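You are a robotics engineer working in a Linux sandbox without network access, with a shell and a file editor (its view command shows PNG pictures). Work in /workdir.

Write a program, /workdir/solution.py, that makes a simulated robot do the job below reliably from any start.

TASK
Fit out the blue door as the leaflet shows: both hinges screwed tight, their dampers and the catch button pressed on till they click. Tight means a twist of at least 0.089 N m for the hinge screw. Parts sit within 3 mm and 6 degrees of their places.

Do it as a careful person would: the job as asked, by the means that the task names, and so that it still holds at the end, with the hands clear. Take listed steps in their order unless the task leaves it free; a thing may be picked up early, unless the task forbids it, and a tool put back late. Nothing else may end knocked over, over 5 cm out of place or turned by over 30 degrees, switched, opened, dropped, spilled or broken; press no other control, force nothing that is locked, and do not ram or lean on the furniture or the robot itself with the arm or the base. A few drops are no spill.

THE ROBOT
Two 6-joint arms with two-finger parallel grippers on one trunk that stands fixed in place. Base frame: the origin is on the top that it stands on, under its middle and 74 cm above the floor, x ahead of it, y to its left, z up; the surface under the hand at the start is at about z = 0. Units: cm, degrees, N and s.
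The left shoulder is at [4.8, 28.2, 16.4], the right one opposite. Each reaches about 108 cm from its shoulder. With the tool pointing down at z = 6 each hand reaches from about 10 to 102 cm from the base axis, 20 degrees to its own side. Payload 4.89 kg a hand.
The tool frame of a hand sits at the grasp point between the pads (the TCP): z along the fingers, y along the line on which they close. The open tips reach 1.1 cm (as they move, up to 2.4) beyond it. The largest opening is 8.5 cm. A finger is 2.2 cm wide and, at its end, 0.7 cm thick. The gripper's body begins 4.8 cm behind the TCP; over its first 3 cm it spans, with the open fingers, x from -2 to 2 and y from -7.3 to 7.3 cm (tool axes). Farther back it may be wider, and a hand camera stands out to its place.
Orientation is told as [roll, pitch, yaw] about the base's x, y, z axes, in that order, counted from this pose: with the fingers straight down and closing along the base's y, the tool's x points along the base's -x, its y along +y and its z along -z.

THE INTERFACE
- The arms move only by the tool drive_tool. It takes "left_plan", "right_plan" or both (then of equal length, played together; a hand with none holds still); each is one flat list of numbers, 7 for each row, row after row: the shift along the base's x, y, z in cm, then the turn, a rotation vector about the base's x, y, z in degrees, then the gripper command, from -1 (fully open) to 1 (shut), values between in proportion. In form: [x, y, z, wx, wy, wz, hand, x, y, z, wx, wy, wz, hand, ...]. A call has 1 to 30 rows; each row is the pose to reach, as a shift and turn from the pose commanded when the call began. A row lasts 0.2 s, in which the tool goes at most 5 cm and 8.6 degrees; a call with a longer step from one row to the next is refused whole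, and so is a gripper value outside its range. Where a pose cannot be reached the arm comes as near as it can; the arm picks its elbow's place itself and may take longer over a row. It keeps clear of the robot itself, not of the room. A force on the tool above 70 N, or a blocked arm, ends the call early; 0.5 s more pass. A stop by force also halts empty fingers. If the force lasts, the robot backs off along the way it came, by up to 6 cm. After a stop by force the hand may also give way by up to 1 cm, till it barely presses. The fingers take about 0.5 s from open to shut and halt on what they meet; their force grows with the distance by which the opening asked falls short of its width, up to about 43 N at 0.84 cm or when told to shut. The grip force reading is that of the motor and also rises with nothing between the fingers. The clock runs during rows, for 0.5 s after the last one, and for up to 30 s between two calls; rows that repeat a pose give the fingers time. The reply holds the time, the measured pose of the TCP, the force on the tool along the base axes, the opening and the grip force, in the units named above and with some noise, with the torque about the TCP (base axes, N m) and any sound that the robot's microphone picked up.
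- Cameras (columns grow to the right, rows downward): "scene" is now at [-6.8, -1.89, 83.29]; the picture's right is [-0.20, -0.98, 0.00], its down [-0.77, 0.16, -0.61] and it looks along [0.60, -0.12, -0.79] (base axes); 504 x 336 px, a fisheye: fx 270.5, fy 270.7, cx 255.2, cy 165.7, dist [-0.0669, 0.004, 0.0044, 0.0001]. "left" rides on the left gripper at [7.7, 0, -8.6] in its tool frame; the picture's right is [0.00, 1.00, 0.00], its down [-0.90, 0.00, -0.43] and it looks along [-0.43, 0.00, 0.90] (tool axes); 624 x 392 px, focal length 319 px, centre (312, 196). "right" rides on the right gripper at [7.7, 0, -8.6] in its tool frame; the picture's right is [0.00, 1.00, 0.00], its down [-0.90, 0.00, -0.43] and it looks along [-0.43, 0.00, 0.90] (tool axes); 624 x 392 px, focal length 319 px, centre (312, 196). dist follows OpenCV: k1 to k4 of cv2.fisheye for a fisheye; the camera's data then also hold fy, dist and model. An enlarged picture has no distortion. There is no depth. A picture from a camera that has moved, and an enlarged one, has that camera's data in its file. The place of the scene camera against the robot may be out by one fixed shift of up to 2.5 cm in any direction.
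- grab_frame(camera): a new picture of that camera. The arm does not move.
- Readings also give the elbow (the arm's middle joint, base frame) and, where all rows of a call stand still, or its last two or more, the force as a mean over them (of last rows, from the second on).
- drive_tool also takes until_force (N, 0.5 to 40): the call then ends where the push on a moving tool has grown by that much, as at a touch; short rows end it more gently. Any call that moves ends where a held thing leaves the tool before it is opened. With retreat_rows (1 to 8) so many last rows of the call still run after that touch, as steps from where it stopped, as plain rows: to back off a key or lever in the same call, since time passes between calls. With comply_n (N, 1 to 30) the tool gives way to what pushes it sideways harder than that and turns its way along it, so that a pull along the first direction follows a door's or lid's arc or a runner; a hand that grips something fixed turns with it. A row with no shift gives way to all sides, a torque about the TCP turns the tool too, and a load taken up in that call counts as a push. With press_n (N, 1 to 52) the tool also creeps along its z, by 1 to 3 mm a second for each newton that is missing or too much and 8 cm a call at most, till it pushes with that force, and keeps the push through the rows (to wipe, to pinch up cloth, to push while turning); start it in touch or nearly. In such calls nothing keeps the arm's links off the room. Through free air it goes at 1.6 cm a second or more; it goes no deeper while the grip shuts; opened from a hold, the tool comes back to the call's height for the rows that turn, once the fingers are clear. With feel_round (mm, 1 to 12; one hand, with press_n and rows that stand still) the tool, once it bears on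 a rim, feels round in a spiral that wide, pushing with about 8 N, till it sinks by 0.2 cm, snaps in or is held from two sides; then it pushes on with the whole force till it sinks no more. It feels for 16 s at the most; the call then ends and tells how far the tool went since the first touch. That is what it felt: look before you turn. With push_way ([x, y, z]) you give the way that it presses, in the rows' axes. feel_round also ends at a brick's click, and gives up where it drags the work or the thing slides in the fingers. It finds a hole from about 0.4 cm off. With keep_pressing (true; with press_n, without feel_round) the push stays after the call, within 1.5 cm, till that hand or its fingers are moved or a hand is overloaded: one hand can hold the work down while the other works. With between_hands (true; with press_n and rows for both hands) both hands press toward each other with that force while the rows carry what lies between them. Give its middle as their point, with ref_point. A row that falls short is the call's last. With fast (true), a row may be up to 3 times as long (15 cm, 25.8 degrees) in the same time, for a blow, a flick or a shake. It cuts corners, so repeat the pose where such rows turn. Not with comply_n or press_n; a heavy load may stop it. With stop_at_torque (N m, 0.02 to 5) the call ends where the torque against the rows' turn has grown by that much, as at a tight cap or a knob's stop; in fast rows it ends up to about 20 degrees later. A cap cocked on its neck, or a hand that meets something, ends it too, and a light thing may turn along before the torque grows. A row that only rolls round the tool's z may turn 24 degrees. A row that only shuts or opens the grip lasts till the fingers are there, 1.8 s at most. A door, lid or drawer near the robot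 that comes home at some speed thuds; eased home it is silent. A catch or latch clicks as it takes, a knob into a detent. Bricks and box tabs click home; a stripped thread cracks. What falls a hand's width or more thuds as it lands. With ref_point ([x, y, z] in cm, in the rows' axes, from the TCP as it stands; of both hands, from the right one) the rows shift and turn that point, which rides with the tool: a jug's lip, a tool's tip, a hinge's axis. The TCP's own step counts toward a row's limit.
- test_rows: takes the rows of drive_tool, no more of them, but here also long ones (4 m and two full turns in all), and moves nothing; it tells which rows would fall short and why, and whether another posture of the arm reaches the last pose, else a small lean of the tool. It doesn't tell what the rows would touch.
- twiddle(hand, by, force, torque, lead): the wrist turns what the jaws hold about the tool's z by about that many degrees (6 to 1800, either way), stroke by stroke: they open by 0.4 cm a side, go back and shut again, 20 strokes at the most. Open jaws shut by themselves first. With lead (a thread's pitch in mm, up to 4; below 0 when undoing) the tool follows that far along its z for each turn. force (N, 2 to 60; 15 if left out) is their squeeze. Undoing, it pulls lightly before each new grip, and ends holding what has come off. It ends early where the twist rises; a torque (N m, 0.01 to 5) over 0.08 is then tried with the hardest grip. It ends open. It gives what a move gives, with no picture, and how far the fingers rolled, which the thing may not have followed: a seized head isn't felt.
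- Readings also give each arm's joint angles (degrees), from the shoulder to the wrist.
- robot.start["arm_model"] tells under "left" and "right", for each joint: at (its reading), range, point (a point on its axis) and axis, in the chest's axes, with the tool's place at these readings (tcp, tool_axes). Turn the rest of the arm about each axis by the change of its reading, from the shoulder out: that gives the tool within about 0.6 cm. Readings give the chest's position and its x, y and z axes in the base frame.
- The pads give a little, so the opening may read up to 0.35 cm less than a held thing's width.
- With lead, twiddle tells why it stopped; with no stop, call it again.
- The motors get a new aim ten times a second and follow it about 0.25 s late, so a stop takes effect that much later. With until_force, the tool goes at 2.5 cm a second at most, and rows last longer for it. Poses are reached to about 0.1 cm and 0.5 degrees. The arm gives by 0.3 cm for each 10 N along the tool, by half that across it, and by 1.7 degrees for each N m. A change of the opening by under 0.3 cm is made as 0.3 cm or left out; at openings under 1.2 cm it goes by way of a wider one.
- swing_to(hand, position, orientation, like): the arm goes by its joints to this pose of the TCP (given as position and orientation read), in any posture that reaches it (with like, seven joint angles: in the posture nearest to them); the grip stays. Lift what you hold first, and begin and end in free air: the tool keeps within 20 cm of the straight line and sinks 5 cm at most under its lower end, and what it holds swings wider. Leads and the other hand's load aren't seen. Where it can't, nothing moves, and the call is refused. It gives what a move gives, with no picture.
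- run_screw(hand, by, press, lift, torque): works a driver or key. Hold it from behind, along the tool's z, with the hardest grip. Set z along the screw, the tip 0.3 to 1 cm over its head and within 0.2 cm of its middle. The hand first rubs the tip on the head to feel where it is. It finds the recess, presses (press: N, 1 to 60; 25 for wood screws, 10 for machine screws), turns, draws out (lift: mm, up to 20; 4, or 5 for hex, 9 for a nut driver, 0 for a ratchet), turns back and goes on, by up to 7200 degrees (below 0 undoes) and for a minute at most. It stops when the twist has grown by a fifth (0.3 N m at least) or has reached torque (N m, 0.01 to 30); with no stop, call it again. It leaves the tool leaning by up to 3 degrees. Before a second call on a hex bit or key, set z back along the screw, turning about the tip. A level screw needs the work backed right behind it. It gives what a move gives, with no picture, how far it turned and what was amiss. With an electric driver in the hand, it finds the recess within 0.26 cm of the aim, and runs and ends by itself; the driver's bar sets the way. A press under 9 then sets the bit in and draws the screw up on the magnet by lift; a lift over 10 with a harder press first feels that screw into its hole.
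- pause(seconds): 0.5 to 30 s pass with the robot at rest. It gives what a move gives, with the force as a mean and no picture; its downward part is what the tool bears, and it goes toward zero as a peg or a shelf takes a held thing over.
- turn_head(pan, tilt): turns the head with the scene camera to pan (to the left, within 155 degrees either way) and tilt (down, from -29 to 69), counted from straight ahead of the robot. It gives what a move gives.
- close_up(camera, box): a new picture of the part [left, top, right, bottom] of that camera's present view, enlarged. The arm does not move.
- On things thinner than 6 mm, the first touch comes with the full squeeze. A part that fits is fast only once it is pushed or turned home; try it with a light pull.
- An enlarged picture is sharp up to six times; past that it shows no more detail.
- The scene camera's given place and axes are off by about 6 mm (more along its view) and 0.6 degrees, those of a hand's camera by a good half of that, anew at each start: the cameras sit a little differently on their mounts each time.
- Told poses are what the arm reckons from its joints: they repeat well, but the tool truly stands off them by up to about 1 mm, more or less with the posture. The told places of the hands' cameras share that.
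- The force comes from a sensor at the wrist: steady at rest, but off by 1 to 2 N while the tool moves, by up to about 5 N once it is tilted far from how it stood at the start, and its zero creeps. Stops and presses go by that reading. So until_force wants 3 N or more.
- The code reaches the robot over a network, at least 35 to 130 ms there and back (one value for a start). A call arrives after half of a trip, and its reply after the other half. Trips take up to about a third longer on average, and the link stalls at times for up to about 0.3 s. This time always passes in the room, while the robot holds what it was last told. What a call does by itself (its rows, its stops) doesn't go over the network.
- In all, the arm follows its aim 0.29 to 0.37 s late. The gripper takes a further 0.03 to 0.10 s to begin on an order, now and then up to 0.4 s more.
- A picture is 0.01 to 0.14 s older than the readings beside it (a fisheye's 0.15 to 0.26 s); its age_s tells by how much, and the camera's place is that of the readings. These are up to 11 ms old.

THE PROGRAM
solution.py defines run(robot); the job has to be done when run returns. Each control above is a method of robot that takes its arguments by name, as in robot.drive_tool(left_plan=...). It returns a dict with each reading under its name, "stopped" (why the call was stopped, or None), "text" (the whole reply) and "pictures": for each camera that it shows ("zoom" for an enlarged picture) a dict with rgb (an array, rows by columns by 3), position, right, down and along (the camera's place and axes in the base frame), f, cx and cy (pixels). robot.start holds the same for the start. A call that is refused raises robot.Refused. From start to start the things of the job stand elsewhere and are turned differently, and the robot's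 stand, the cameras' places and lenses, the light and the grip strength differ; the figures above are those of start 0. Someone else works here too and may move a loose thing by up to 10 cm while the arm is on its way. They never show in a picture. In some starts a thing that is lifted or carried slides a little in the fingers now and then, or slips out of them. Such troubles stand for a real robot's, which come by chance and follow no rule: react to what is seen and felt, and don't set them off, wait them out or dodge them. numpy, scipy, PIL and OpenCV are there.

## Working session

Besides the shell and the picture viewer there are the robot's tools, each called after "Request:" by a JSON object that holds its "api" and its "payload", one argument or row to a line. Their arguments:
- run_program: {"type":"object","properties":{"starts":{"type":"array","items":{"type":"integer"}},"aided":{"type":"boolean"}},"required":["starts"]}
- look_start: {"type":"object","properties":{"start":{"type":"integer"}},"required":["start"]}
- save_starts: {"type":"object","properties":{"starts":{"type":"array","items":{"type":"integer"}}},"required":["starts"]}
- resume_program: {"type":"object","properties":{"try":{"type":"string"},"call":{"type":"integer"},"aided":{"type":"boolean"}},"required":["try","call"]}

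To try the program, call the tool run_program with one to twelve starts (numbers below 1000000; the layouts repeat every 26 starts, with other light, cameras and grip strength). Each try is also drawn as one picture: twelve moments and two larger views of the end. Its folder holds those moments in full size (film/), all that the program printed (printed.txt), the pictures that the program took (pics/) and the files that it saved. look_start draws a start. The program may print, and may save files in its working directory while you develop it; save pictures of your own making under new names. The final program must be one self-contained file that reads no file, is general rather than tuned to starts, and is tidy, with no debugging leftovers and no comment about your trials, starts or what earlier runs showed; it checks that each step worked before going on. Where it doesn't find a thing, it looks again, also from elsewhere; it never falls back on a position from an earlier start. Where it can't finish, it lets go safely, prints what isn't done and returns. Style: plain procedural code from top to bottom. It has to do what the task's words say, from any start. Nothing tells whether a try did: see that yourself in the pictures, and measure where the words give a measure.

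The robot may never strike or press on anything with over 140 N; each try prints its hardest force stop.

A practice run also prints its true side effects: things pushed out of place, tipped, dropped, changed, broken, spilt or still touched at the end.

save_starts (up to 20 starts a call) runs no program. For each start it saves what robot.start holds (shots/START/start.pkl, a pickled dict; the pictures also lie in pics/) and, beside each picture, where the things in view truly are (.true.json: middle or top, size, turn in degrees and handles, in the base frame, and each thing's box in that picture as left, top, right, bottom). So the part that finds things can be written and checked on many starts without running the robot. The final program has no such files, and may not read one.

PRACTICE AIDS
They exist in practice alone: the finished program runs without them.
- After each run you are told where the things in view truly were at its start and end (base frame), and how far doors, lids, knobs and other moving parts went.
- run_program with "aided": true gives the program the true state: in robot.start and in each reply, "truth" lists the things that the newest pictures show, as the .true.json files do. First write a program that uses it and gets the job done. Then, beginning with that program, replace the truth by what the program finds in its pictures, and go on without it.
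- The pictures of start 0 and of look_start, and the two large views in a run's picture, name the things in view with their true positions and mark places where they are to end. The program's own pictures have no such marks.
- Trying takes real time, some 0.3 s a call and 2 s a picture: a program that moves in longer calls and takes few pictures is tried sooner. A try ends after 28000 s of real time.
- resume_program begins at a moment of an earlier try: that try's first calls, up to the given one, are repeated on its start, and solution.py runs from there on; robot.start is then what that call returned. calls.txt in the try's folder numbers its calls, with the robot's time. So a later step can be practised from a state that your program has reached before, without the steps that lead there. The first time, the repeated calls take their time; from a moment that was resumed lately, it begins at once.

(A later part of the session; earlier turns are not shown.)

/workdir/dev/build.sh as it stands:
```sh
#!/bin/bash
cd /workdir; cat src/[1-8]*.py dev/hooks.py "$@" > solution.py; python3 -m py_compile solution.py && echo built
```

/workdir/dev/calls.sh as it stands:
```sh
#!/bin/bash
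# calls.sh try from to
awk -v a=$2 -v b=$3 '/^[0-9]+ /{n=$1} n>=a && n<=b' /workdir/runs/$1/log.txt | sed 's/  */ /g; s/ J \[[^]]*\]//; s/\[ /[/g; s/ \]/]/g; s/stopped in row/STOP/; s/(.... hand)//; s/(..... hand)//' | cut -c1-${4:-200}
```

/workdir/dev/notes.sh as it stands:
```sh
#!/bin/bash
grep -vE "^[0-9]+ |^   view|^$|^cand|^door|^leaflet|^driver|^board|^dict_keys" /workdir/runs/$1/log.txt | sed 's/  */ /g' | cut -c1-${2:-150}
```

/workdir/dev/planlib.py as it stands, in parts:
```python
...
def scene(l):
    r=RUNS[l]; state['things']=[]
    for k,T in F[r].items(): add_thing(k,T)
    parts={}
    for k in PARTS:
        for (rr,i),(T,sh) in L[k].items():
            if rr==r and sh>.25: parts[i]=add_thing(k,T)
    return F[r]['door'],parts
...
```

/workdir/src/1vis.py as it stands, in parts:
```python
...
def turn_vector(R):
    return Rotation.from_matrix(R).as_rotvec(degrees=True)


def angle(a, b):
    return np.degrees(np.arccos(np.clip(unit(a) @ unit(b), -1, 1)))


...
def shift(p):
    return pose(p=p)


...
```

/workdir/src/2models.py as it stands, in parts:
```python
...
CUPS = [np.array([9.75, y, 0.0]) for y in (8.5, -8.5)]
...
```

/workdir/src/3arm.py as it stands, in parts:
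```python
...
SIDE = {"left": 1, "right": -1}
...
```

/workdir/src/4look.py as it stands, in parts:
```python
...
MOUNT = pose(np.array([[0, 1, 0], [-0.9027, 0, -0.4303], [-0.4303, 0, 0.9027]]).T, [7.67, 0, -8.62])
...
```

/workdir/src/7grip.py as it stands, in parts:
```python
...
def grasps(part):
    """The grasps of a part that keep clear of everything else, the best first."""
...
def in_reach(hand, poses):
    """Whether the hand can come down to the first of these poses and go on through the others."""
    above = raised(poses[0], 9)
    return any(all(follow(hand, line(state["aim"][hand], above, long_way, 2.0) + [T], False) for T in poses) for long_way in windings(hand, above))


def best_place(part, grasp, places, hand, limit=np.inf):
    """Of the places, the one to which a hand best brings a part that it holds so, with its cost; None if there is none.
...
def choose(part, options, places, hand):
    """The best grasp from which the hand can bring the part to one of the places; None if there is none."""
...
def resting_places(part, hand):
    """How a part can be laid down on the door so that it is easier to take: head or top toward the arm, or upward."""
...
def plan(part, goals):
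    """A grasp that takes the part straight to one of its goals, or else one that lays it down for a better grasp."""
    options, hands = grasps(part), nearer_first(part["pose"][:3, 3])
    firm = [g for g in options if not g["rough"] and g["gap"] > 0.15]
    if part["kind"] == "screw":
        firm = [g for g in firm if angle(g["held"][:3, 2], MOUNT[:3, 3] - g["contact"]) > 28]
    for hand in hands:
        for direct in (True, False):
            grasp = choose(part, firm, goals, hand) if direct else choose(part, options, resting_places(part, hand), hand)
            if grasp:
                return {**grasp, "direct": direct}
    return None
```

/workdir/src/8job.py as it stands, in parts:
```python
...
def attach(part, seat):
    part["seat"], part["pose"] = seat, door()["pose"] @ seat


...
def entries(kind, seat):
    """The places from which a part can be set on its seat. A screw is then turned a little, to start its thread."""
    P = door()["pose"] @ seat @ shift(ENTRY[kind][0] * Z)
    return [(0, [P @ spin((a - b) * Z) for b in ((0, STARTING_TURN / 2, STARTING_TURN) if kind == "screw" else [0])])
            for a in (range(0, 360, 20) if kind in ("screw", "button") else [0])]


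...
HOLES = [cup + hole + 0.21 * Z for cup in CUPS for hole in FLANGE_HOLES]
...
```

```bash
cd /workdir/dev; cat > /tmp/t13.py <<'E'
import sys; sys.path.insert(0,'/workdir/dev')
from planlib import *
D,parts=scene(13)
print(D[:3,3], turn_vector(D[:3,:3]))
hs=[p for p in parts.values() if p['kind']=='hinge']
for h,c in zip(hs,CUPS): attach(h,shift(c))
p=parts[1]; seat=shift(HOLES[0])
g=plan(p,entries('screw',seat)); P=best_place(p,g,resting_places(p,g['hand']),g['hand'])[1][0]; p['pose']=P
print(P.round(2))
opts=grasps(p); firm=[g for g in opts if not g['rough'] and g['gap']>.15 and angle(g['held'][:3,2],MOUNT[:3,3]-g['contact'])>28]
print(len(opts),len(firm))
for g in firm[:40]:
    if angle(g['tool'][:3,2],-Z)>35:
        print('%.2f'%g['cost'],angle(g['tool'][:3,2],-Z).round(),[(in_reach(h,[g['tool']]), bool(best_place(p,g,entries('screw',seat),h))) for h in SIDE])
E
OMP_NUM_THREADS=1 python3 /tmp/t13.py; cat /tmp/bash_jobs.1000/8c07db942c41/rc
```

```text
[31.178  9.974  1.8  ] [ 0.     0.    -1.157]
[[-0.94  0.07  0.34 26.69]
 [-0.34 -0.18 -0.92  3.72]
 [ 0.   -0.98  0.19  2.26]
 [ 0.    0.    0.    1.  ]]
4744 92cat: /tmp/bash_jobs.1000/8c07db942c41/rc: No such file or directory
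```

```bash
cd /workdir/dev; sed -i 's/firm\[:40\]/firm/' /tmp/t13.py; cat >> /tmp/t13.py <<'E'
E
OMP_NUM_THREADS=1 python3 /tmp/t13.py | head -50
```

```text
[31.178  9.974  1.8  ] [ 0.     0.    -1.157]
[[-0.94  0.07  0.34 26.69]
 [-0.34 -0.18 -0.92  3.72]
 [ 0.   -0.98  0.19  2.26]
 [ 0.    0.    0.    1.  ]]
4744 92
-0.34 40.0 [(True, False), (False, False)]
-0.34 40.0 [(True, False), (True, False)]
-0.34 40.0 [(True, False), (False, False)]
-0.29 60.0 [(False, False), (False, False)]
-0.29 60.0 [(True, True), (True, False)]
-0.29 45.0 [(False, False), (False, False)]
-0.29 45.0 [(True, True), (True, False)]
-0.26 55.0 [(False, False), (False, False)]
-0.26 55.0 [(True, True), (True, False)]
-0.26 50.0 [(False, False), (False, False)]
-0.26 50.0 [(True, True), (True, False)]
-0.11 40.0 [(True, False), (False, False)]
-0.11 40.0 [(True, False), (True, False)]
-0.11 40.0 [(True, False), (False, False)]
-0.06 60.0 [(False, False), (False, False)]
-0.06 60.0 [(True, True), (True, False)]
-0.06 45.0 [(False, False), (False, False)]
-0.06 45.0 [(True, True), (True, False)]
-0.03 55.0 [(False, False), (False, False)]
-0.03 55.0 [(True, True), (True, False)]
-0.03 50.0 [(False, False), (False, False)]
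-0.03 50.0 [(True, True), (True, False)]
```

```bash
cd /workdir; python3 - <<'E'
s=open('src/7grip.py').read()
old=s[s.index("    for hand in hands:\n        for direct"):]
new='''    tries = [(hand, direct) for hand in hands for direct in (True, False)]
    for hand, direct in sorted(tries, key=lambda t: not t[1]) if part.get("laid") else tries:
        grasp = choose(part, firm, goals, hand) if direct else choose(part, options, resting_places(part, hand), hand)
        if grasp:
            return {**grasp, "direct": direct}
    return None
'''
open('src/7grip.py','w').write(s.replace(old,new))
E
tail -n 3 /tmp/p0.txt /tmp/p1.txt; dev/build.sh
```

```text
==> /tmp/p0.txt <==
22/5 screw r dir w0.88 gap 0.30 lean 55>24 tilt 0 11s
22/8 button r dir w2.00 gap 0.60 lean 1>0 tilt 0 12s
24/1 screw r LAY w1.70 gap 0.48 lean 0>0 tilt 79 || r dir w0.88 gap 0.41 lean 60>19 tilt 0 9s

==> /tmp/p1.txt <==
25/5 screw r LAY w1.70 gap 0.37 lean 0>0 tilt 79 || r dir w0.88 gap 0.41 lean 60>19 tilt 0 8s
25/7 screw r LAY w0.88 gap 0.57 lean 0>0 tilt 79 || r dir w0.88 gap 0.41 lean 60>19 tilt 0 12s
25/8 button r dir w2.00 gap 0.60 lean 0>0 tilt 0 11s
built
```

Request:
{"api": "run_program", "payload": {
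  "starts": [1,3,6,20]
}}

```text
start 1: the program ran to its end; ended at 2060 s after 1229 calls; force stops 1, the hardest at 71 N; side effects: none; picture: runs/046_start1/film.png
truly, at the start (base frame, cm): top-box door middle [36.5, -6.8, 0.9], turned -90.0 degrees; concealed hinge middle [21.4, 30.2, 1.7], turned 41.0 degrees; concealed hinge middle [28.0, 17.0, 1.9], turned 78.0 degrees; hinge screw middle [43.7, -24.2, 1.2], turned 156.0 degrees; hinge screw middle [45.0, -32.8, 1.8], turned -90.0 degrees; hinge screw middle [52.8, -19.7, 0.3], turned -6.0 degrees; hinge screw middle [42.7, -40.3, 1.2], turned -105.0 degrees; soft-close damper middle [40.8, 24.3, 1.9], turned -73.0 degrees; soft-close damper middle [39.5, 16.9, 1.9], turned 111.0 degrees; catch button middle [42.2, -30.4, 1.9], turned -177.0 degrees; screw parts board middle [36.0, -34.5, 1.0], turned -90.0 degrees; stubby screwdriver middle [30.0, -36.0, 2.6], turned -90.0 degrees; hinge leaflet middle [62.7, 30.4, 13.3], turned -89.0 degrees; hinge parts board middle [33.9, 25.4, 1.1], turned -93.0 degrees
truly, at the end (base frame, cm): top-box door middle [36.0, -9.2, 0.9], turned -91.0 degrees; concealed hinge middle [48.6, -1.0, 2.1], turned -91.0 degrees; concealed hinge middle [48.3, -17.9, 2.1], turned -92.0 degrees; hinge screw middle [44.9, -20.5, 1.6], turned -74.0 degrees; hinge screw middle [45.1, -15.3, 1.6], turned 128.0 degrees; soft-close damper middle [49.6, -18.0, 3.7], turned -91.0 degrees; soft-close damper middle [50.0, -1.0, 3.7], turned -90.0 degrees; catch button middle [26.8, -9.0, 1.8], turned 91.0 degrees; stubby screwdriver middle [29.8, -36.5, 2.6], turned -92.0 degrees; screw parts board middle [35.8, -35.2, 1.0], turned -92.0 degrees; hinge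 leaflet middle [62.7, 30.4, 13.3], turned -89.0 degrees
hinge done 309.5
hinge done 366.6
screw done 514.4
screw done 603.2
screw done 747.8
screw done 928.2
tightening done 1134.0
tightening done 1330.2
tightening done 1594.8
tightening done 1799.1
damper done 1880.9
damper done 1952.1
button done 2055.5
The door is fitted out.

start 3: the program ran to its end; ended at 1920 s after 1053 calls; force stops 0; side effects: none; picture: runs/046_start3/film.png
truly, at the start (base frame, cm): top-box door middle [31.0, 0.0, 0.9], turned -90.0 degrees; concealed hinge middle [38.2, 43.4, 1.2], turned 46.0 degrees; concealed hinge middle [25.5, 21.9, 2.2], turned 74.0 degrees; soft-close damper middle [34.6, 30.3, 1.9], turned -142.0 degrees; soft-close damper middle [36.0, 17.4, 1.4], turned 90.0 degrees; hinge leaflet middle [56.1, 38.5, 13.3], turned -91.0 degrees; screw parts board middle [31.0, -29.5, 1.0], turned -90.0 degrees; hinge parts board middle [31.0, 29.5, 1.1], turned -90.0 degrees; stubby screwdriver middle [25.0, -31.0, 2.6], turned -90.0 degrees
truly, at the end (base frame, cm): top-box door middle [30.9, 0.0, 0.9], turned -90.0 degrees; concealed hinge middle [43.4, 8.4, 2.1], turned -92.0 degrees; concealed hinge middle [43.3, -8.7, 2.1], turned -91.0 degrees; hinge screw middle [40.0, -11.2, 1.6], turned -48.0 degrees; soft-close damper middle [44.7, 8.3, 3.7], turned -91.0 degrees; soft-close damper middle [44.7, -8.7, 3.7], turned -91.0 degrees; catch button middle [21.7, 0.0, 1.8], turned 101.0 degrees; hinge leaflet middle [56.1, 38.5, 13.3], turned -91.0 degrees; stubby screwdriver middle [25.0, -31.0, 2.6], turned -90.0 degrees; screw parts board middle [31.0, -29.5, 1.0], turned -90.0 degrees; hinge parts board middle [31.0, 29.5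, 1.1], turned -90.0 degrees
hinge done 283.8
hinge done 340.5
screw done 480.2
screw done 549.9
screw done 609.7
screw done 714.4
tightening done 927.8
tightening done 1149.4
tightening done 1339.6
tightening done 1530.3
damper done 1693.4
damper done 1811.2
button done 1914.6
The door is fitted out.

start 6: the program ran to its end; ended at 1561 s after 940 calls; force stops 0; side effects: none; picture: runs/046_start6/film.png
truly, at the start (base frame, cm): top-box door middle [36.0, -5.0, 0.9], turned -90.0 degrees; concealed hinge middle [19.4, 29.6, 1.2], turned 120.0 degrees; concealed hinge middle [30.3, 15.9, 1.9], turned 101.0 degrees; soft-close damper middle [49.1, 28.2, 1.9], turned 85.0 degrees; soft-close damper middle [39.5, 17.2, 1.9], turned 76.0 degrees; hinge leaflet middle [63.0, 36.0, 13.3], turned -90.0 degrees; screw parts board middle [36.6, -35.6, 1.0], turned -93.0 degrees; hinge parts board middle [36.0, 24.5, 1.1], turned -90.0 degrees; stubby screwdriver middle [30.5, -36.8, 2.6], turned -93.0 degrees
truly, at the end (base frame, cm): top-box door middle [34.5, -13.2, 0.9], turned -95.0 degrees; concealed hinge middle [47.6, -6.3, 2.1], turned -104.0 degrees; concealed hinge middle [46.2, -23.1, 2.1], turned -100.0 degrees; hinge screw middle [28.0, -28.1, 0.9], turned 72.0 degrees; hinge screw middle [34.9, -38.0, 1.2], turned 89.0 degrees; hinge screw middle [30.5, -6.9, 2.7], turned -173.0 degrees; hinge screw middle [39.4, -50.1, 1.2], turned -53.0 degrees; soft-close damper middle [49.2, 28.2, 1.9], turned 85.0 degrees; soft-close damper middle [39.5, 17.2, 1.9], turned 76.0 degrees; catch button middle [42.3, -29.8, 1.0], turned 174.0 degrees; stubby screwdriver middle [28.9, -41.3, 2.6], turned -99.0 degrees; screw parts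 board middle [35.0, -40.8, 1.0], turned -99.0 degrees; hinge leaflet middle [63.0, 36.0, 13.3], turned -90.0 degrees
hinge done 317.1
hinge done 371.1
Not done: screw, screw, screw, screw, tightening, tightening, tightening, tightening, damper, damper, button

start 20: the program ran to its end; ended at 2008 s after 1140 calls; force stops 0; side effects: none; picture: runs/046_start20/film.png
truly, at the start (base frame, cm): top-box door middle [34.3, -4.4, 0.9], turned -90.0 degrees; concealed hinge middle [23.5, 29.3, 1.6], turned -83.0 degrees; concealed hinge middle [31.7, 16.9, 2.2], turned 72.0 degrees; hinge screw middle [45.3, -22.1, 0.9], turned 77.0 degrees; hinge screw middle [43.7, -46.7, 0.3], turned 143.0 degrees; soft-close damper middle [41.9, 25.2, 1.9], turned 21.0 degrees; soft-close damper middle [43.1, 19.7, 1.9], turned -90.0 degrees; hinge leaflet middle [62.4, 37.7, 13.3], turned -88.0 degrees; screw parts board middle [36.0, -34.5, 1.0], turned -90.0 degrees; stubby screwdriver middle [30.0, -36.0, 2.6], turned -90.0 degrees; hinge parts board middle [36.0, 24.5, 1.1], turned -90.0 degrees
truly, at the end (base frame, cm): top-box door middle [34.0, -4.4, 0.9], turned -90.0 degrees; concealed hinge middle [46.5, -12.9, 2.1], turned -90.0 degrees; concealed hinge middle [46.6, 4.1, 2.1], turned -90.0 degrees; hinge screw middle [43.2, -10.3, 1.6], turned -168.0 degrees; hinge screw middle [43.2, -15.5, 1.6], turned 2.0 degrees; soft-close damper middle [47.8, -12.9, 3.7], turned -91.0 degrees; soft-close damper middle [47.9, 4.1, 3.7], turned -89.0 degrees; catch button middle [24.8, -4.4, 1.8], turned -70.0 degrees; stubby screwdriver middle [30.0, -36.0, 2.6], turned -90.0 degrees; screw parts board middle [36.0, -34.6, 1.0], turned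 -90.0 degrees; hinge leaflet middle [62.4, 37.7, 13.3], turned -88.0 degrees
hinge done 253.4
hinge done 306.4
screw done 388.0
screw done 577.4
screw done 686.5
screw done 846.1
tightening done 1077.7
tightening done 1317.1
tightening done 1507.2
tightening done 1722.7
damper done 1814.7
damper done 1893.9
button done 2003.8
The door is fitted out.
```

View /workdir/runs/046_start1/film.png

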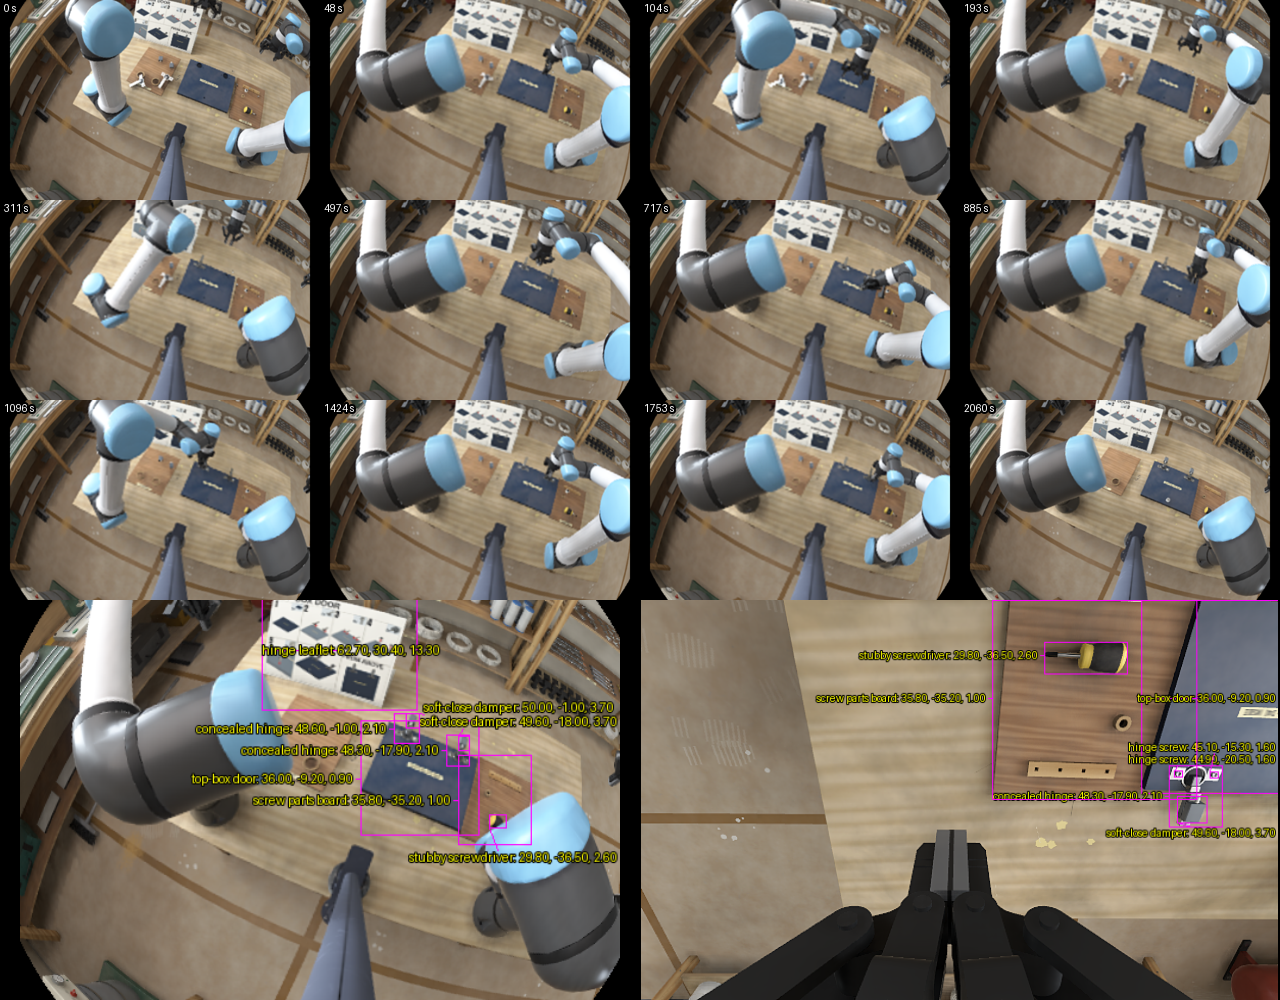

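```bash
cd /workdir; dev/notes.sh 046_start6 170 | sed -n '1,400p' | grep -v "^CHECK" | tail -n +12 | head -120
```

```text
located screw [ 41.962 -44.585 1.257] from [ 42. -44.2 1.2] tilt 79.0 share 0.39
track screw board [-0.133 0.008 -0.025] [] share 0.85
located screw [ 28.865 -23.339 0.749] from [ 28.8 -23.6 1.2] tilt 180.0 share 0.46
track screw board [-0.003 -0.057 0.069] [] share 0.46
located hinge [19.474 29.658 1.219] from [19.47 29.658 1.263] tilt 22.0 share 0.61
PLAN hinge {'cost': -0.52, 'contact': [0.0, -0.0, 1.99], 'width': 1.8, 'opening': 2.8, 'up': [-0.26, -0.18, 0.95], 'rough': True, 'gap': 0.6, 'hand': 'left', 'direct': Fa
hover [-0.032 -0.019 0. ] 0.3 share 0.72
located hinge [31.536 1.034 2.834] from [31.537 1.001 2.886] tilt 19.0 share 0.66
PLAN hinge {'cost': -1.62, 'contact': [0.0, -0.0, 2.0], 'width': 1.4, 'opening': 2.4, 'up': [-0.0, 0.0, 1.0], 'rough': False, 'gap': 0.6, 'hand': 'left', 'direct': True} 
hover [-0.007 -0.002 0. ] 0.0 share 0.71
track door [ 0.016 0.032 -0.141] [] share 0.66
load hinge [ 0.004 -0.011 0.001] [-0.139 -0.21 0.079] share 0.71 plain 0.71
entry [0.042 0.015 0.099]
track door [ 0.029 -0.022 0.057] [] share 0.57
measured hinge [0.039 0.051 0.051] [-0.26 0.252 -0.531] share 0.63
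located hinge [30.357 15.967 1.978] from [30.354 15.953 1.978] tilt 18.0 share 0.54
PLAN hinge {'cost': -0.72, 'contact': [0.0, -0.0, 2.3], 'width': 1.4, 'opening': 2.4, 'up': [-0.0, 0.0, 1.0], 'rough': False, 'gap': 0.6, 'hand': 'left', 'direct': True} 
hover [0.017 0.013 0. ] 0.1 share 0.65
track door [ 0.016 -0.028 -0.042] [0.0] share 0.72
load hinge [-0.012 0.002 0.002] [-0.234 -0.334 0.121] share 0.72 plain 0.72
entry [ 0.022 -0.014 0.077]
track door [-0.04 0.013 0.057] [-0.94] share 0.39
measured hinge [ 0.061 -0.029 0.074] [-0.305 -0.11 0.406] share 0.63
located screw [ 42.183 -35.935 1.257] from [ 42.175 -35.925 1.257] tilt 79.0 share 0.36
track screw board [ 0.016 -0.001 0.001] [] share 0.90
PLAN screw {'cost': -1.55, 'contact': [-0.0, 0.0, 2.18], 'width': 0.88, 'opening': 1.88, 'up': [0.0, 0.0, 1.0], 'rough': False, 'gap': 0.57, 'hand': 'right', 'direct': Fa
hover [0.002 0.014 0. ] 1.2 share 0.50
located screw [ 31.53 -10.953 2.157] from [ 31.552 -10.992 2.169] tilt 79.0 share 0.41
track door [0. 0. 0.] [-0.94, 0.0] share 0.00
PLAN screw {'cost': -0.03, 'contact': [-0.85, 0.0, 2.18], 'width': 0.88, 'opening': 1.88, 'up': [0.0, 0.0, 1.0], 'rough': False, 'gap': 0.33, 'hand': 'right', 'direct': T
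hover [ 0.068 -0.104 0. ] 0.8 share 0.71
track door [0.031 0.032 0.191] [-0.93, 0.0] share 0.55
load screw [ 0.035 -0.002 -0.001] [ 0.058 1.278 -0.051] share 0.67 plain 0.67
entry [0.007 0.029 0.028]
pull 3.3
SETBACK entry
track door [-0.042 -0.245 0.85 ] [-0.93, 0.0] share 0.07
track door [0.041 0.043 0.071] [-3.95, 0.0] share 0.34
load screw [ 0.097 0.028 -0.047] [-1.013 10.694 2.458] share 0.54 plain 0.39
track door [ 0.029 0.015 -0.219] [-9.13, -2.66] share 0.35
load screw [ 0. -0.003 0. ] [-3.038 1.257 -0.391] share 0.70 plain 0.68
entry [-0.024 0.016 0.284]
SETBACK entry
SETBACK set_in
located screw [30.63 -6.94 2.73] from [30.527 -6.773 2.753] tilt 1.0 share 0.56
track door [0. 0. 0.] [-9.13, -2.66] share 0.00
PLAN screw {'cost': -1.62, 'contact': [0.0, -0.0, 2.18], 'width': 0.88, 'opening': 1.88, 'up': [0.0, -0.0, 1.0], 'rough': False, 'gap': 0.6, 'hand': 'left', 'direct': Tru
hover [-0.006 0.024 0. ] 0.0 share 0.66
track door [-0.003 -0.066 0.26 ] [-9.0, -2.66] share 0.43
load screw [-0.028 -0.006 -0. ] [ 0.06 1.086 -0.035] share 0.62 plain 0.62
entry [0.011 0.007 0.259]
SETBACK entry
track door [-0.008 -0.017 0.267] [-9.38, -2.66] share 0.42
load screw [-0.001 -0.003 -0. ] [-0.182 0.145 0.114] share 0.64 plain 0.64
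entry [0.028 0.024 0.249]
pull -0.1
SETBACK entry
track door [-0.026 0.005 0.175] [-9.51, -2.66] share 0.42
load screw [ 0. -0.002 -0. ] [-0.117 0.032 0.072] share 0.63 plain 0.63
entry [-0.017 -0.045 0.259]
SETBACK entry
track door [ 0.015 0.007 -0.011] [-9.55, -2.66] share 0.42
load screw [ 0. -0.004 -0. ] [-0.155 0.124 0.166] share 0.63 plain 0.63
entry [-0.014 0.041 0.27 ]
SETBACK entry
SETBACK set_in
located screw [30.602 -7.037 2.716] from [30.607 -7.03 2.77 ] tilt 1.0 share 0.53
track door [0. 0. 0.] [-9.55, -2.66] share 0.00
PLAN screw {'cost': -1.62, 'contact': [-0.0, -0.0, 2.18], 'width': 0.88, 'opening': 1.88, 'up': [0.0, -0.01, 1.0], 'rough': False, 'gap': 0.6, 'hand': 'left', 'direct': T
hover [ 0.014 -0.014 0. ] 0.0 share 0.64
track door [ 0.03 0.006 -0.389] [-9.12, -2.66] share 0.47
load screw [ 0.005 -0.006 -0. ] [-0.068 1.723 0.041] share 0.59 plain 0.59
entry [0.022 0.003 0.274]
SETBACK entry
track door [-0.035 -0.016 0.163] [-9.37, -2.66] share 0.42
load screw [ 0.002 -0.005 -0. ] [-0.024 -0.078 -0.022] share 0.63 plain 0.63
entry [ 0.004 -0.01 0.274]
SETBACK entry
track door [-0.005 0.005 -0.093] [-9.13, -2.66] share 0.44
load screw [ 0.002 -0.001 -0. ] [-0.048 -0.033 0.018] share 0.63 plain 0.63
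entry [ 0.038 -0.032 0.262]
SETBACK entry
track door [ 0.008 -0.023 -0.095] [-9.05, -2.66] share 0.45
load screw [ 0. -0.001 -0. ] [-0.016 0.024 -0.022] share 0.64 plain 0.64
entry [-0.007 0.048 0.262]
SETBACK entry
SETBACK set_in
located screw [30.825 -6.995 2.697] from [30.523 -6.96 2.732] tilt 0.0 share 0.56
track door [0. 0. 0.] [-9.05, -2.66] share 0.00
PLAN screw {'cost': -1.62, 'contact': [0.0, 0.0, 2.18], 'width': 0.88, 'opening': 1.88, 'up': [0.0, -0.0, 1.0], 'rough': False, 'gap': 0.6, 'hand': 'left', 'direct': True
hover [ 0.009 -0.025 0. ] 0.2 share 0.60
track door [ 0.018 0.01 -0.226] [-8.87, -2.66] share 0.49
load screw [-0.027 -0.004 -0. ] [-0.292 1.525 0.19 ] share 0.63 plain 0.63
entry [0.006 0.033 0.264]
SETBACK entry
track door [-0.033 0.016 0.445] [-9.39, -2.66] share 0.43
load screw [-0.001 -0.003 -0. ] [-0.133 0.126 0.078] share 0.61 plain 0.61
entry [0.043 0.015 0.266]
SETBACK entry
track door [ 0.011 -0.019 -0.125] [-9.17, -2.66] share 0.43
load screw [ 0. -0.002 -0. ] [-0.018 0.028 0.012] share 0.63 plain 0.63
entry [0.028 0.029 0.276]
SETBACK entry
track door [ 0.002 0.019 -0.061] [-9.06, -2.66] share 0.43
load screw [ 0. -0.001 -0. ] [-0.003 0.016 0.021] share 0.62 plain 0.62
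entry [ 0.017 -0.077 0.286]
SETBACK entry
SETBACK set_in
located screw [30.986 -6.952 2.713] from [30.504 -6.947 2.746] tilt 1.0 share 0.45
track door [0. 0. 0.] [-9.06, -2.66] share 0.00
PLAN screw {'cost': -1.62, 'contact': [-0.0, -0.0, 2.18], 'width': 0.88, 'opening': 1.88, 'up': [0.0, -0.01, 1.0], 'rough': False, 'gap': 0.6, 'hand': 'left', 'direct': T
hover [-0.009 -0.009 0. ] 0.1 share 0.66
track door [ 0.013 0.035 -0.151] [-8.99, -2.66] share 0.50
load screw [-0.008 0.003 -0. ] [-1.039 1.219 0.888] share 0.59 plain 0.59
entry [ 0.085 -0.105 0.249]
pull 0.7
SETBACK entry
track door [ 0.006 -0.051 0.231] [-9.13, -2.66] share 0.43
load screw [-0.001 -0.016 -0. ] [-1.582 0.245 -1.179] share 0.62 plain 0.61
entry [ 0.015 -0.006 0.221]
```

```bash
cd /workdir; for s in 1 3 20; do echo "== $s"; dev/notes.sh 046_start$s 130 | grep -E "^pull|SETBACK|SLIP|REFUSED|NOREACH|^entry|^measured|^flange|track door" | awk '{printf "%s ; ", $0} /SETBACK|^measured|^pull/{print ""}' | sed 's/track door/T/g; s/share //g' | cut -c1-260; done
```

```text
== 1
T [ 0.016 -0.02 -0.106] [] 0.80 ; entry [0.02 0.001 0.073] ; T [0.017 0.028 0.032] [] 0.68 ; measured hinge [0.031 0.031 0.065] [-0.269 -0.178 -0.476] 0.63 ; 
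T [-0.001 -0.024 -0.031] [0.0] 0.73 ; entry [0.009 0.014 0.075] ; T [ 0.001 -0.02 0.07 ] [-1.37] 0.48 ; measured hinge [0.008 0.011 0.063] [-0.198 0.071 -0.082] 0.62 ; 
T [0.035 0.047 0.234] [-0.64, 0.0] 0.52 ; entry [ 0.016 -0.03 -0.036] ; pull 3.1 ; 
SETBACK entry ; 
T [ 0.126 0.221 -1.976] [-0.64, 0.0] 0.09 ; T [-0.001 0.006 0.039] [0.11, 0.0] 0.48 ; entry [-0.003 0.05 0.003] ; pull 3.8 ; 
SETBACK take ; 
T [-0.043 0.049 0.188] [0.21, 0.0] 0.59 ; entry [-0.034 -0.039 -0.02 ] ; pull 5.1 ; 
T [0. 0. 0.] [0.21, 0.0] 0.00 ; T [0. 0. 0.] [0.21, 0.0] 0.00 ; T [-0.027 -0.105 -0.113] [0.21, -3.64] 0.58 ; entry [-0.002 0.02 -0.01 ] ; pull 6.5 ; 
T [0.002 0.056 0.217] [0.21, -3.64] 0.99 ; T [-0.072 -0.027 0.001] [0.21, -3.64] 0.98 ; SETBACK take ; 
T [0.004 0.136 0.069] [0.21, -3.64] 0.98 ; T [0. 0. 0.] [0.21, -3.64] 0.00 ; T [ 0.143 -0.073 -0.083] [0.21, -0.89] 0.51 ; entry [ 0.022 -0.056 -0.026] ; pull 6.1 ; 
T [-0.082 0.021 1.04 ] [-0.97, -0.89] 0.38 ; measured screw [0.106 0.003 1.031] [ 0.116 0.245 -0.163] 0.55 ; 
T [-0.093 -0.032 -0.777] [0.13, -0.89] 0.39 ; measured screw [0.074 0.013 0.504] [-0.117 0.835 0.083] 0.46 ; 
T [ 0.052 0.019 -0.341] [0.61, -0.89] 0.35 ; measured screw [0.023 0.01 0.139] [-0.384 0.359 -0.019] 0.54 ; 
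flange -0.024 ; T [-0.018 0.033 -0.333] [0.71, -0.89] 0.32 ; measured screw [ 0.069 -0.003 1.053] [-0.075 -0.18 0.023] 0.56 ; 
T [-0.08 0.006 -0.184] [1.44, -0.89] 0.34 ; measured screw [ 0.087 -0.012 0.772] [ 0.651 0.318 -0.073] 0.55 ; 
T [-0.055 0.07 0.324] [1.18, -0.89] 0.36 ; measured screw [ 0.083 -0.018 0.131] [-0.198 0.554 -0.115] 0.49 ; 
flange -0.014 ; T [ 0.126 -0.052 1.568] [1.18, -1.84] 0.32 ; measured screw [0.069 0.014 0.976] [-0.54 -0.867 0.084] 0.49 ; 
T [0.008 0.008 0.068] [1.18, -1.57] 0.41 ; measured screw [0.077 0.01 0.259] [0.523 0.735 0.076] 0.49 ; 
T [-0.032 -0.046 -0.069] [1.18, -1.47] 0.38 ; measured screw [0.071 0.022 0.157] [-0.471 0.077 -0.03 ] 0.52 ; 
flange -0.031 ; T [-0.003 0.019 0.145] [1.18, -0.98] 0.39 ; measured screw [-0.004 -0.046 -0.015] [ 0.606 0.019 -0.189] 0.63 ; 
flange -0.051 ; T [-0.065 0.032 -1.511] [1.18, 0.12] 0.40 ; measured screw [-0.011 -0.053 1.014] [ 0.375 0.193 -0.025] 0.55 ; 
T [0.139 0.018 1.332] [1.18, -0.9] 0.35 ; measured screw [-0.065 -0.026 0.581] [-0.155 -0.183 -0.091] 0.53 ; 
T [0.076 0.051 0.103] [1.18, -0.55] 0.31 ; measured screw [-0.056 -0.036 0.067] [-0.163 -0.18 0.067] 0.53 ; 
flange -0.041 ; T [ 0.141 -0.073 -0.368] [-0.07, -0.55] 0.52 ; entry [-0.033 -0.033 0.04 ] ; T [-0.014 0.028 -0.033] [0.02, -0.55] 0.44 ; measured damper [-0.005 -0.078 0.169] [-1.646 0.328 -0.226] 0.55 ; 
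T [ 0.055 0.002 -0.14 ] [0.28, -0.55] 0.40 ; measured damper [-0.027 -0.061 0.065] [-0.516 0.454 -0.074] 0.72 ; 
T [-0.007 -0.063 0.018] [0.28, 0.35] 0.46 ; entry [0.019 0.062 0.041] ; T [-0.009 -0.004 -0.016] [0.28, -0.13] 0.40 ; measured damper [0.032 0.019 0.189] [-1.034 0.487 0.063] 0.65 ; 
T [ 0.045 0.034 -0.156] [0.28, -0.12] 0.35 ; measured damper [0.017 0.053 0.033] [-0.207 0.315 0.548] 0.72 ; 
T [-0.043 -0.05 0.165] [0.28, -0.12] 0.93 ; entry [ 0.004 -0.014 -0.057] ; T [ 0.011 -0. -0.03 ] [0.28, -0.12] 0.91 ; measured button [-0.003 0.002 0.14 ] [ 0.234 -0.501 0.303] 0.79 ; 
T [-0.006 0. -0.032] [0.28, -0.12] 0.92 ; measured button [ 0. -0.022 0.015] [-0.039 -0.485 0.277] 0.78 ; 
== 3
T [-0.009 -0.002 -0.232] [] 0.78 ; entry [0.003 0.004 0.039] ; T [-0.033 0.009 0.021] [] 0.45 ; measured hinge [0.034 0.027 0.022] [-0.236 0.084 -0.297] 0.67 ; 
T [ 0.089 -0.028 -0.022] [0.0] 0.82 ; entry [ 0.037 -0.029 0.079] ; T [-0.004 -0.025 0.114] [0.0] 0.58 ; measured hinge [ 0.039 -0.001 0.073] [-0.137 -0.024 -0.369] 0.65 ; 
T [0. 0. 0.] [0.0, 0.0] 0.00 ; T [-0.03 0.027 0.237] [-0.69, 0.0] 0.50 ; entry [ 0.004 -0.028 -0.033] ; pull 4.1 ; 
T [ 0.01 0.059 -0.281] [0.19, 0.0] 0.49 ; entry [-0.083 -0.049 -0.027] ; pull 5.8 ; 
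T [-0.015 -0.091 0.196] [0.19, -2.11] 0.43 ; entry [-0.037 0.018 -0.008] ; pull 6.3 ; 
T [0. 0. 0.] [0.19, -2.11] 0.00 ; T [-0.062 -0.002 -0.149] [0.19, -1.12] 0.49 ; entry [-0.019 -0.053 -0.004] ; pull 3.5 ; 
T [-0.005 -0.028 -0.133] [-1.21, -1.12] 0.46 ; measured screw [ 0.004 -0.014 0.95 ] [ 0.608 0.225 -0.06 ] 0.59 ; 
T [0.016 0.032 0.079] [-1.17, -1.12] 0.42 ; measured screw [0.008 0.007 0.185] [ 0.061 -0.231 0.049] 0.51 ; 
flange -0.037 ; T [-0.057 0.018 0.03 ] [-1.17, -1.12] 0.48 ; measured screw [ 0.001 -0.02 1.009] [-0.501 0.078 -0.026] 0.52 ; 
T [ 0.022 -0.014 0.088] [-1.3, -1.12] 0.45 ; measured screw [-0.001 -0.026 0.634] [ 0.233 0.391 -0.069] 0.56 ; 
T [-0.031 0.086 -0.954] [-0.65, -1.12] 0.36 ; measured screw [ 0.043 -0.036 0.101] [ 0.155 -0.31 -0.225] 0.51 ; 
flange -0.027 ; T [ 0.219 -0.025 2.006] [-0.65, -2.48] 0.36 ; measured screw [0.027 0.031 1. ] [-0.241 -0.396 -0.056] 0.50 ; 
T [-0.049 -0.041 0.512] [-0.65, -3.1] 0.34 ; measured screw [0.039 0.039 0.12 ] [0.236 0.019 0.075] 0.40 ; 
flange -0.018 ; T [-0.161 -0.051 -1.77 ] [-0.65, -0.98] 0.39 ; measured screw [-0.011 -0. 0.98 ] [-0.651 -0.312 0.103] 0.55 ; 
T [-0.03 -0.005 -0.081] [-0.65, -1.13] 0.40 ; measured screw [-0.008 0.023 0.145] [-0.264 0.148 0.006] 0.47 ; 
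flange -0.038 ; T [-0.031 -0.03 0.066] [-1.59, -1.13] 0.58 ; entry [-0.014 -0.046 0.501] ; SETBACK entry ; 
T [-0.012 0.013 -0.062] [-1.67, -1.13] 0.59 ; entry [-0.022 0.046 0.67 ] ; SETBACK entry ; 
T [ 0.014 -0.021 0.047] [-1.67, -1.13] 0.59 ; entry [-0.003 -0.037 0.489] ; SETBACK entry ; 
T [-0.019 0.028 -0.038] [-1.69, -1.13] 0.58 ; entry [ 0.008 -0.055 0.498] ; SETBACK entry ; 
SETBACK set_in ; 
T [-0.005 0.002 -0.048] [-1.66, -1.13] 0.58 ; entry [ 0.033 -0.054 -0.025] ; T [-0.006 0.021 0.052] [-1.39, -1.13] 0.50 ; measured damper [-0.009 -0.05 0.165] [0.417 0.534 0.402] 0.74 ; 
T [ 0.023 -0.027 -0.036] [-1.33, -1.13] 0.49 ; measured damper [-0.009 -0.038 0.059] [ 0.828 0.614 -0.01 ] 0.68 ; 
T [ 0.031 -0.031 -0.084] [-1.33, -1.81] 0.53 ; entry [ 0.028 -0.027 0.017] ; T [0.01 0.008 0.034] [-1.33, -1.15] 0.41 ; measured damper [0.01 0.004 0.131] [-0.717 0.365 0.247] 0.73 ; 
T [0.013 0.016 0.019] [-1.33, -1.33] 0.42 ; measured damper [0.003 0.015 0.025] [1.182 0.465 0.274] 0.61 ; 
T [-0.031 -0.045 0.353] [-1.33, -1.33] 0.87 ; entry [ 0.007 -0.016 -0.056] ; T [-0.015 0. -0.034] [-1.33, -1.33] 0.62 ; measured button [-0.002 0.02 0.175] [-0.464 0.74 0.103] 0.59 ; 
T [ 0.004 -0. -0.011] [-1.33, -1.33] 0.57 ; measured button [-0.005 -0.019 0.009] [ 0.411 0.934 -0.047] 0.52 ; 
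== 20
T [ 0.045 -0.031 -0.21 ] [] 0.79 ; entry [ 0.015 -0.01 0.031] ; T [-0.044 -0.035 0.017] [] 0.49 ; measured hinge [ 0.018 -0.005 -0.005] [-0.32 -0.36 0.332] 0.64 ; 
T [-0.063 0.039 0.049] [0.0] 0.63 ; entry [0.097 0.02 0.094] ; T [ 0.104 0.006 -0.007] [0.25] 0.45 ; measured hinge [-0.054 0.04 0.031] [-0.034 -0.459 -0.429] 0.62 ; 
T [-0.011 0.012 -0.034] [0.19, 0.0] 0.55 ; entry [-0.018 0.086 0.002] ; pull 4.5 ; 
SETBACK take ; 
T [0. 0. 0.] [0.19, 0.0] 0.00 ; T [-0.02 0.056 0.048] [0.72, 0.0] 0.48 ; entry [ 0.009 -0.082 -0.044] ; pull 6.0 ; 
T [0. 0. 0.] [0.72, 0.0] 0.00 ; T [-0.008 -0.065 0.058] [0.72, -0.55] 0.44 ; entry [-0.012 0.005 -0.014] ; pull 3.4 ; 
T [0. 0. 0.] [0.72, -0.55] 0.00 ; T [-0.022 -0.027 0.147] [0.72, -0.19] 0.48 ; entry [-0.055 -0.051 -0.041] ; pull 5.7 ; 
T [ 0.157 -0.008 -0.266] [0.02, -0.19] 0.52 ; measured screw [-0.002 -0.01 0.987] [ 0.66 -0.019 -0.017] 0.64 ; 
T [-0.021 -0.008 -0.028] [-0.09, -0.19] 0.45 ; measured screw [0.005 0.003 0.948] [-0.497 -0.19 -0.03 ] 0.54 ; 
T [-0.032 0.023 0.082] [0.17, -0.19] 0.40 ; measured screw [-0.002 -0.014 0.118] [-0.552 0.212 0.005] 0.49 ; 
flange -0.087 ; T [-0.041 0.055 -1.264] [1.36, -0.19] 0.42 ; measured screw [ 0.05 -0.01 0.98] [ 1.017 0.014 -0.02 ] 0.57 ; 
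T [-0.023 -0.004 0.338] [0.9, -0.19] 0.40 ; measured screw [ 0.032 -0.014 0.992] [-0.056 -0.08 -0.022] 0.52 ; 
T [-0.022 0.008 0.068] [1.23, -0.19] 0.43 ; measured screw [ 0.042 -0.008 0.961] [-0.569 -0.301 0.112] 0.46 ; 
T [-0.07 0.045 0.023] [1.2, -0.19] 0.36 ; measured screw [ 0.039 -0.021 0.079] [ 0.135 -0.183 -0.167] 0.50 ; 
flange -0.087 ; T [0.161 0.025 1.825] [1.2, -0.86] 0.40 ; measured screw [ 0.07 -0.012 0.99 ] [-0.202 0.311 -0.254] 0.57 ; 
T [-0.097 0.019 0.381] [1.2, -1.52] 0.38 ; measured screw [ 0.08 -0.031 0.072] [-0.241 0.603 0.075] 0.46 ; 
flange -0.067 ; T [-0.155 -0.102 -1.047] [1.2, -0.49] 0.42 ; measured screw [ 0.013 -0.019 1.016] [ 0.405 -0.317 -0.12 ] 0.65 ; 
T [-0.006 0.012 -0.071] [1.2, -0.32] 0.35 ; measured screw [ 0.027 -0.028 0.956] [ 0.775 -0.508 0.024] 0.50 ; 
T [0.009 0.043 0.251] [1.2, -0.2] 0.40 ; measured screw [ 0.015 -0.032 0.176] [-0.284 -0.026 -0.05 ] 0.49 ; 
flange -0.037 ; T [ 0.17 -0.154 -0.66 ] [-0.03, -0.2] 0.58 ; entry [-0.002 -0.009 0.482] ; SETBACK entry ; 
T [ 0.006 -0.003 -0.015] [-0.04, -0.2] 0.62 ; entry [ 0.04 -0.018 0.013] ; T [-0.015 0.02 0.04 ] [0.25, -0.2] 0.44 ; measured damper [ 0.023 -0.069 0.145] [-0.387 0.447 0.107] 0.73 ; 
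T [0.054 0.004 0.054] [0.15, -0.2] 0.46 ; measured damper [-0.006 -0.068 0.019] [ 0.756 0.34 -0.088] 0.65 ; 
T [-0.03 -0.003 -0.123] [0.15, -0.21] 0.56 ; entry [0.006 0.029 0.026] ; T [ 0.003 -0.004 -0.053] [0.15, -0.09] 0.58 ; measured damper [0.011 0.017 0.13 ] [ 0.228 0.209 -0.671] 0.77 ; 
T [ 0.019 -0.019 -0.012] [0.15, 0.01] 0.53 ; measured damper [-0.024 0.027 0.011] [ 0.52 0.222 -0.434] 0.72 ; 
T [-0.035 -0.049 0.132] [0.15, 0.01] 0.93 ; entry [ 0.023 -0.023 -0.085] ; T [ 0.017 -0. 0.016] [0.15, 0.01] 0.92 ; measured button [ 0.007 -0.001 0.133] [-0.033 -0.537 -0.346] 0.62 ; 
T [ 0.006 -0. 0.031] [0.15, 0.01] 0.73 ; measured button [ 0.002 -0.006 0.009] [-0.038 -0.29 0.02 ] 0.64 ; 
```

```bash
cd /workdir; n=$(awk '/^[0-9]+ /{n=$1} /^pull 3.1/{print n; exit}' runs/046_start1/log.txt); dev/calls.sh 046_start1 $((n-4)) $((n+12)) 230; echo; n=$(awk '/^[0-9]+ /{n=$1} /^pull 3.3/{print n; exit}' runs/046_start6/log.txt); dev/calls.sh 046_start6 $((n-4)) $((n+12)) 230
```

```text
305 set_screw r t 439.4 n 4 p [45.68 4.3 8.43] o [2.7, -1.5, -88.6] F [0.0, -0.4, -0.7] Tq [0.05, 0.01, 0.0] w 0.87 g 46.2 | 
306 set_screw r t 440.9 n 4 p [45.68 4.3 6.06] o [2.7, -1.5, -88.6] F [0.4, -0.2, 0.7] Tq [0.02, 0.08, 0.03] w 0.87 g 45.5 | 
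307 set_screw r t 442.8 n 11 {'until_force': 6} p [45.63 4.27 5.36] o [2.6, -1.5, -88.6] F [-0.2, 0.1, 0.2] Tq [0.03, 0.02, 0.01] w 0.87 g 46.0 | STOP 7 : the force on the tool changed by as much as was asked; the commanded pose n
entry [0.016 -0.03 -0.036]
308 set_screw r t 445.7 n 11 p [45.69 4.36 5.37] o [2.6, -1.7, -128.6] F [0.5, -0.2, 2.9] Tq [0.0, 0.11, 0.0] w 0.87 g 46.3 | 
309 set_screw r t 447.0 n 3 p [45.68 4.35 5.37] o [2.5, -1.6, -128.6] F [0.7, 0.2, -2.4] Tq [0.01, 0.07, 0.01] w 0.87 g 46.1 | 
pull 3.1
310 set_screw r t 448.3 n 3 p [45.68 4.35 5.37] o [2.5, -1.6, -128.6] F [-0.4, -0.5, 3.0] Tq [-0.02, 0.07, 0.01] w 0.87 g 46.1 | 
SETBACK entry
311 set_screw r t 449.8 n 4 p [45.61 4.34 8.06] o [2.4, -1.3, -128.5] F [-0.7, -1.4, -6.1] Tq [0.04, 0.18, 0.03] w 0.91 g 46.0 | 
313 set_screw r t 452.2 n 8 p [45.64 0.82 9.15] o [2.4, -1.4, -88.6] F [0.5, -0.3, -0.4] Tq [0.04, 0.09, 0.02] w 0.87 g 45.6 | 
314 set_screw r t 453.3 n 2 p [45.75 0.85 8.83] o [2.4, -1.4, -88.6] F [1.0, 0.4, 0.7] Tq [-0.06, 0.16, -0.02] w 0.87 g 45.6 | 
 view 86 set_screw
track door [0.126 0.221 -1.976] [-0.64, 0.0] share 0.09
317 over r t 457.9 n 18 p [36.03 -52. 36.78] o [0.0, 0.0, -0.1] F [0.1, 0.7, 0.1] Tq [-0.11, 0.05, 0.0] w 0.87 g 46.0 | 
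318 over r t 459.0 n 2 p [36.01 -52.01 36.97] o [0.0, 0.0, -0.1] F [0.4, -0.1, -0.1] Tq [0.02, 0.1, 0.0] w 0.87 g 45.7 | 
320 over l t 462.0 n 11 p [31.82 51.05 35.88] o [-0.2, 11.2, 60.3] F [0.2, -0.9, -0.9] Tq [0.1, 0.02, -0.01] w 2.2 g 0.1 | 
 view 87 over

329 set_screw r t 501.0 n 4 p [45.2 7.67 8.04] o [0.4, -19.8, -89.5] F [-1.2, 1.9, -0.4] Tq [-0.27, -0.19, 0.04] w 0.88 g 46.7 | 
330 set_screw r t 502.4 n 4 p [45.2 7.66 5.58] o [0.4, -19.8, -89.5] F [-1.5, 2.6, 0.3] Tq [-0.33, -0.2, 0.05] w 0.88 g 46.7 | 
331 set_screw r t 504.4 n 11 {'until_force': 6} p [45.22 7.68 5.01] o [0.4, -19.9, -89.5] F [-0.9, 2.3, 0.7] Tq [-0.29, -0.11, 0.06] w 0.88 g 46.3 | STOP 7 : the force on the tool changed by as much as was asked; the commanded pos
entry [0.007 0.029 0.028]
332 set_screw r t 507.3 n 11 p [46.23 7.33 4.98] o [0.2, -19.9, -129.4] F [-0.2, 2.2, 2.4] Tq [-0.23, -0.15, 0.09] w 0.88 g 46.2 | 
333 set_screw r t 508.6 n 3 p [46.18 7.33 4.98] o [0.1, -19.7, -129.3] F [-0.8, 2.1, -3.0] Tq [-0.15, -0.24, 0.11] w 0.88 g 46.6 | 
pull 3.3
334 set_screw r t 509.9 n 3 p [46.18 7.34 4.98] o [0.2, -19.9, -129.3] F [-2.0, 0.7, 2.9] Tq [-0.21, -0.13, 0.09] w 0.88 g 47.1 | 
SETBACK entry
335 set_screw r t 511.4 n 4 p [46.17 7.32 7.87] o [0.5, -19.8, -129.4] F [-2.5, 0.1, -7.2] Tq [-0.07, -0.16, 0.06] w 0.88 g 46.9 | 
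337 set_screw r t 514.0 n 9 p [45.18 4.15 8.48] o [0.6, -20.1, -89.9] F [0.0, 3.6, -6.6] Tq [-0.25, -0.1, 0.01] w 0.88 g 46.9 | 
 view 90 set_screw
track door [-0.042 -0.245 0.85] [-0.93, 0.0] share 0.07
340 over r t 518.6 n 18 p [35.95 -51.98 37.01] o [-0.1, -0.1, 0.0] F [-0.6, 1.0, -0.3] Tq [-0.15, -0.1, 0.0] w 0.88 g 46.8 | 
342 over l t 521.6 n 11 p [32.13 51.12 35.63] o [-0.1, 11.4, 59.8] F [0.6, -0.3, -0.5] Tq [0.04, 0.11, -0.04] w 2.19 g 0.0 | 
 view 91 over
345 over l t 523.6 n 6 p [47.2 51.12 35.63] o [-0.1, 11.4, 59.8] F [-0.2, -0.6, -0.3] Tq [0.06, -0.01, -0.04] w 2.19 g 0.1 | 
 view 92 over
```

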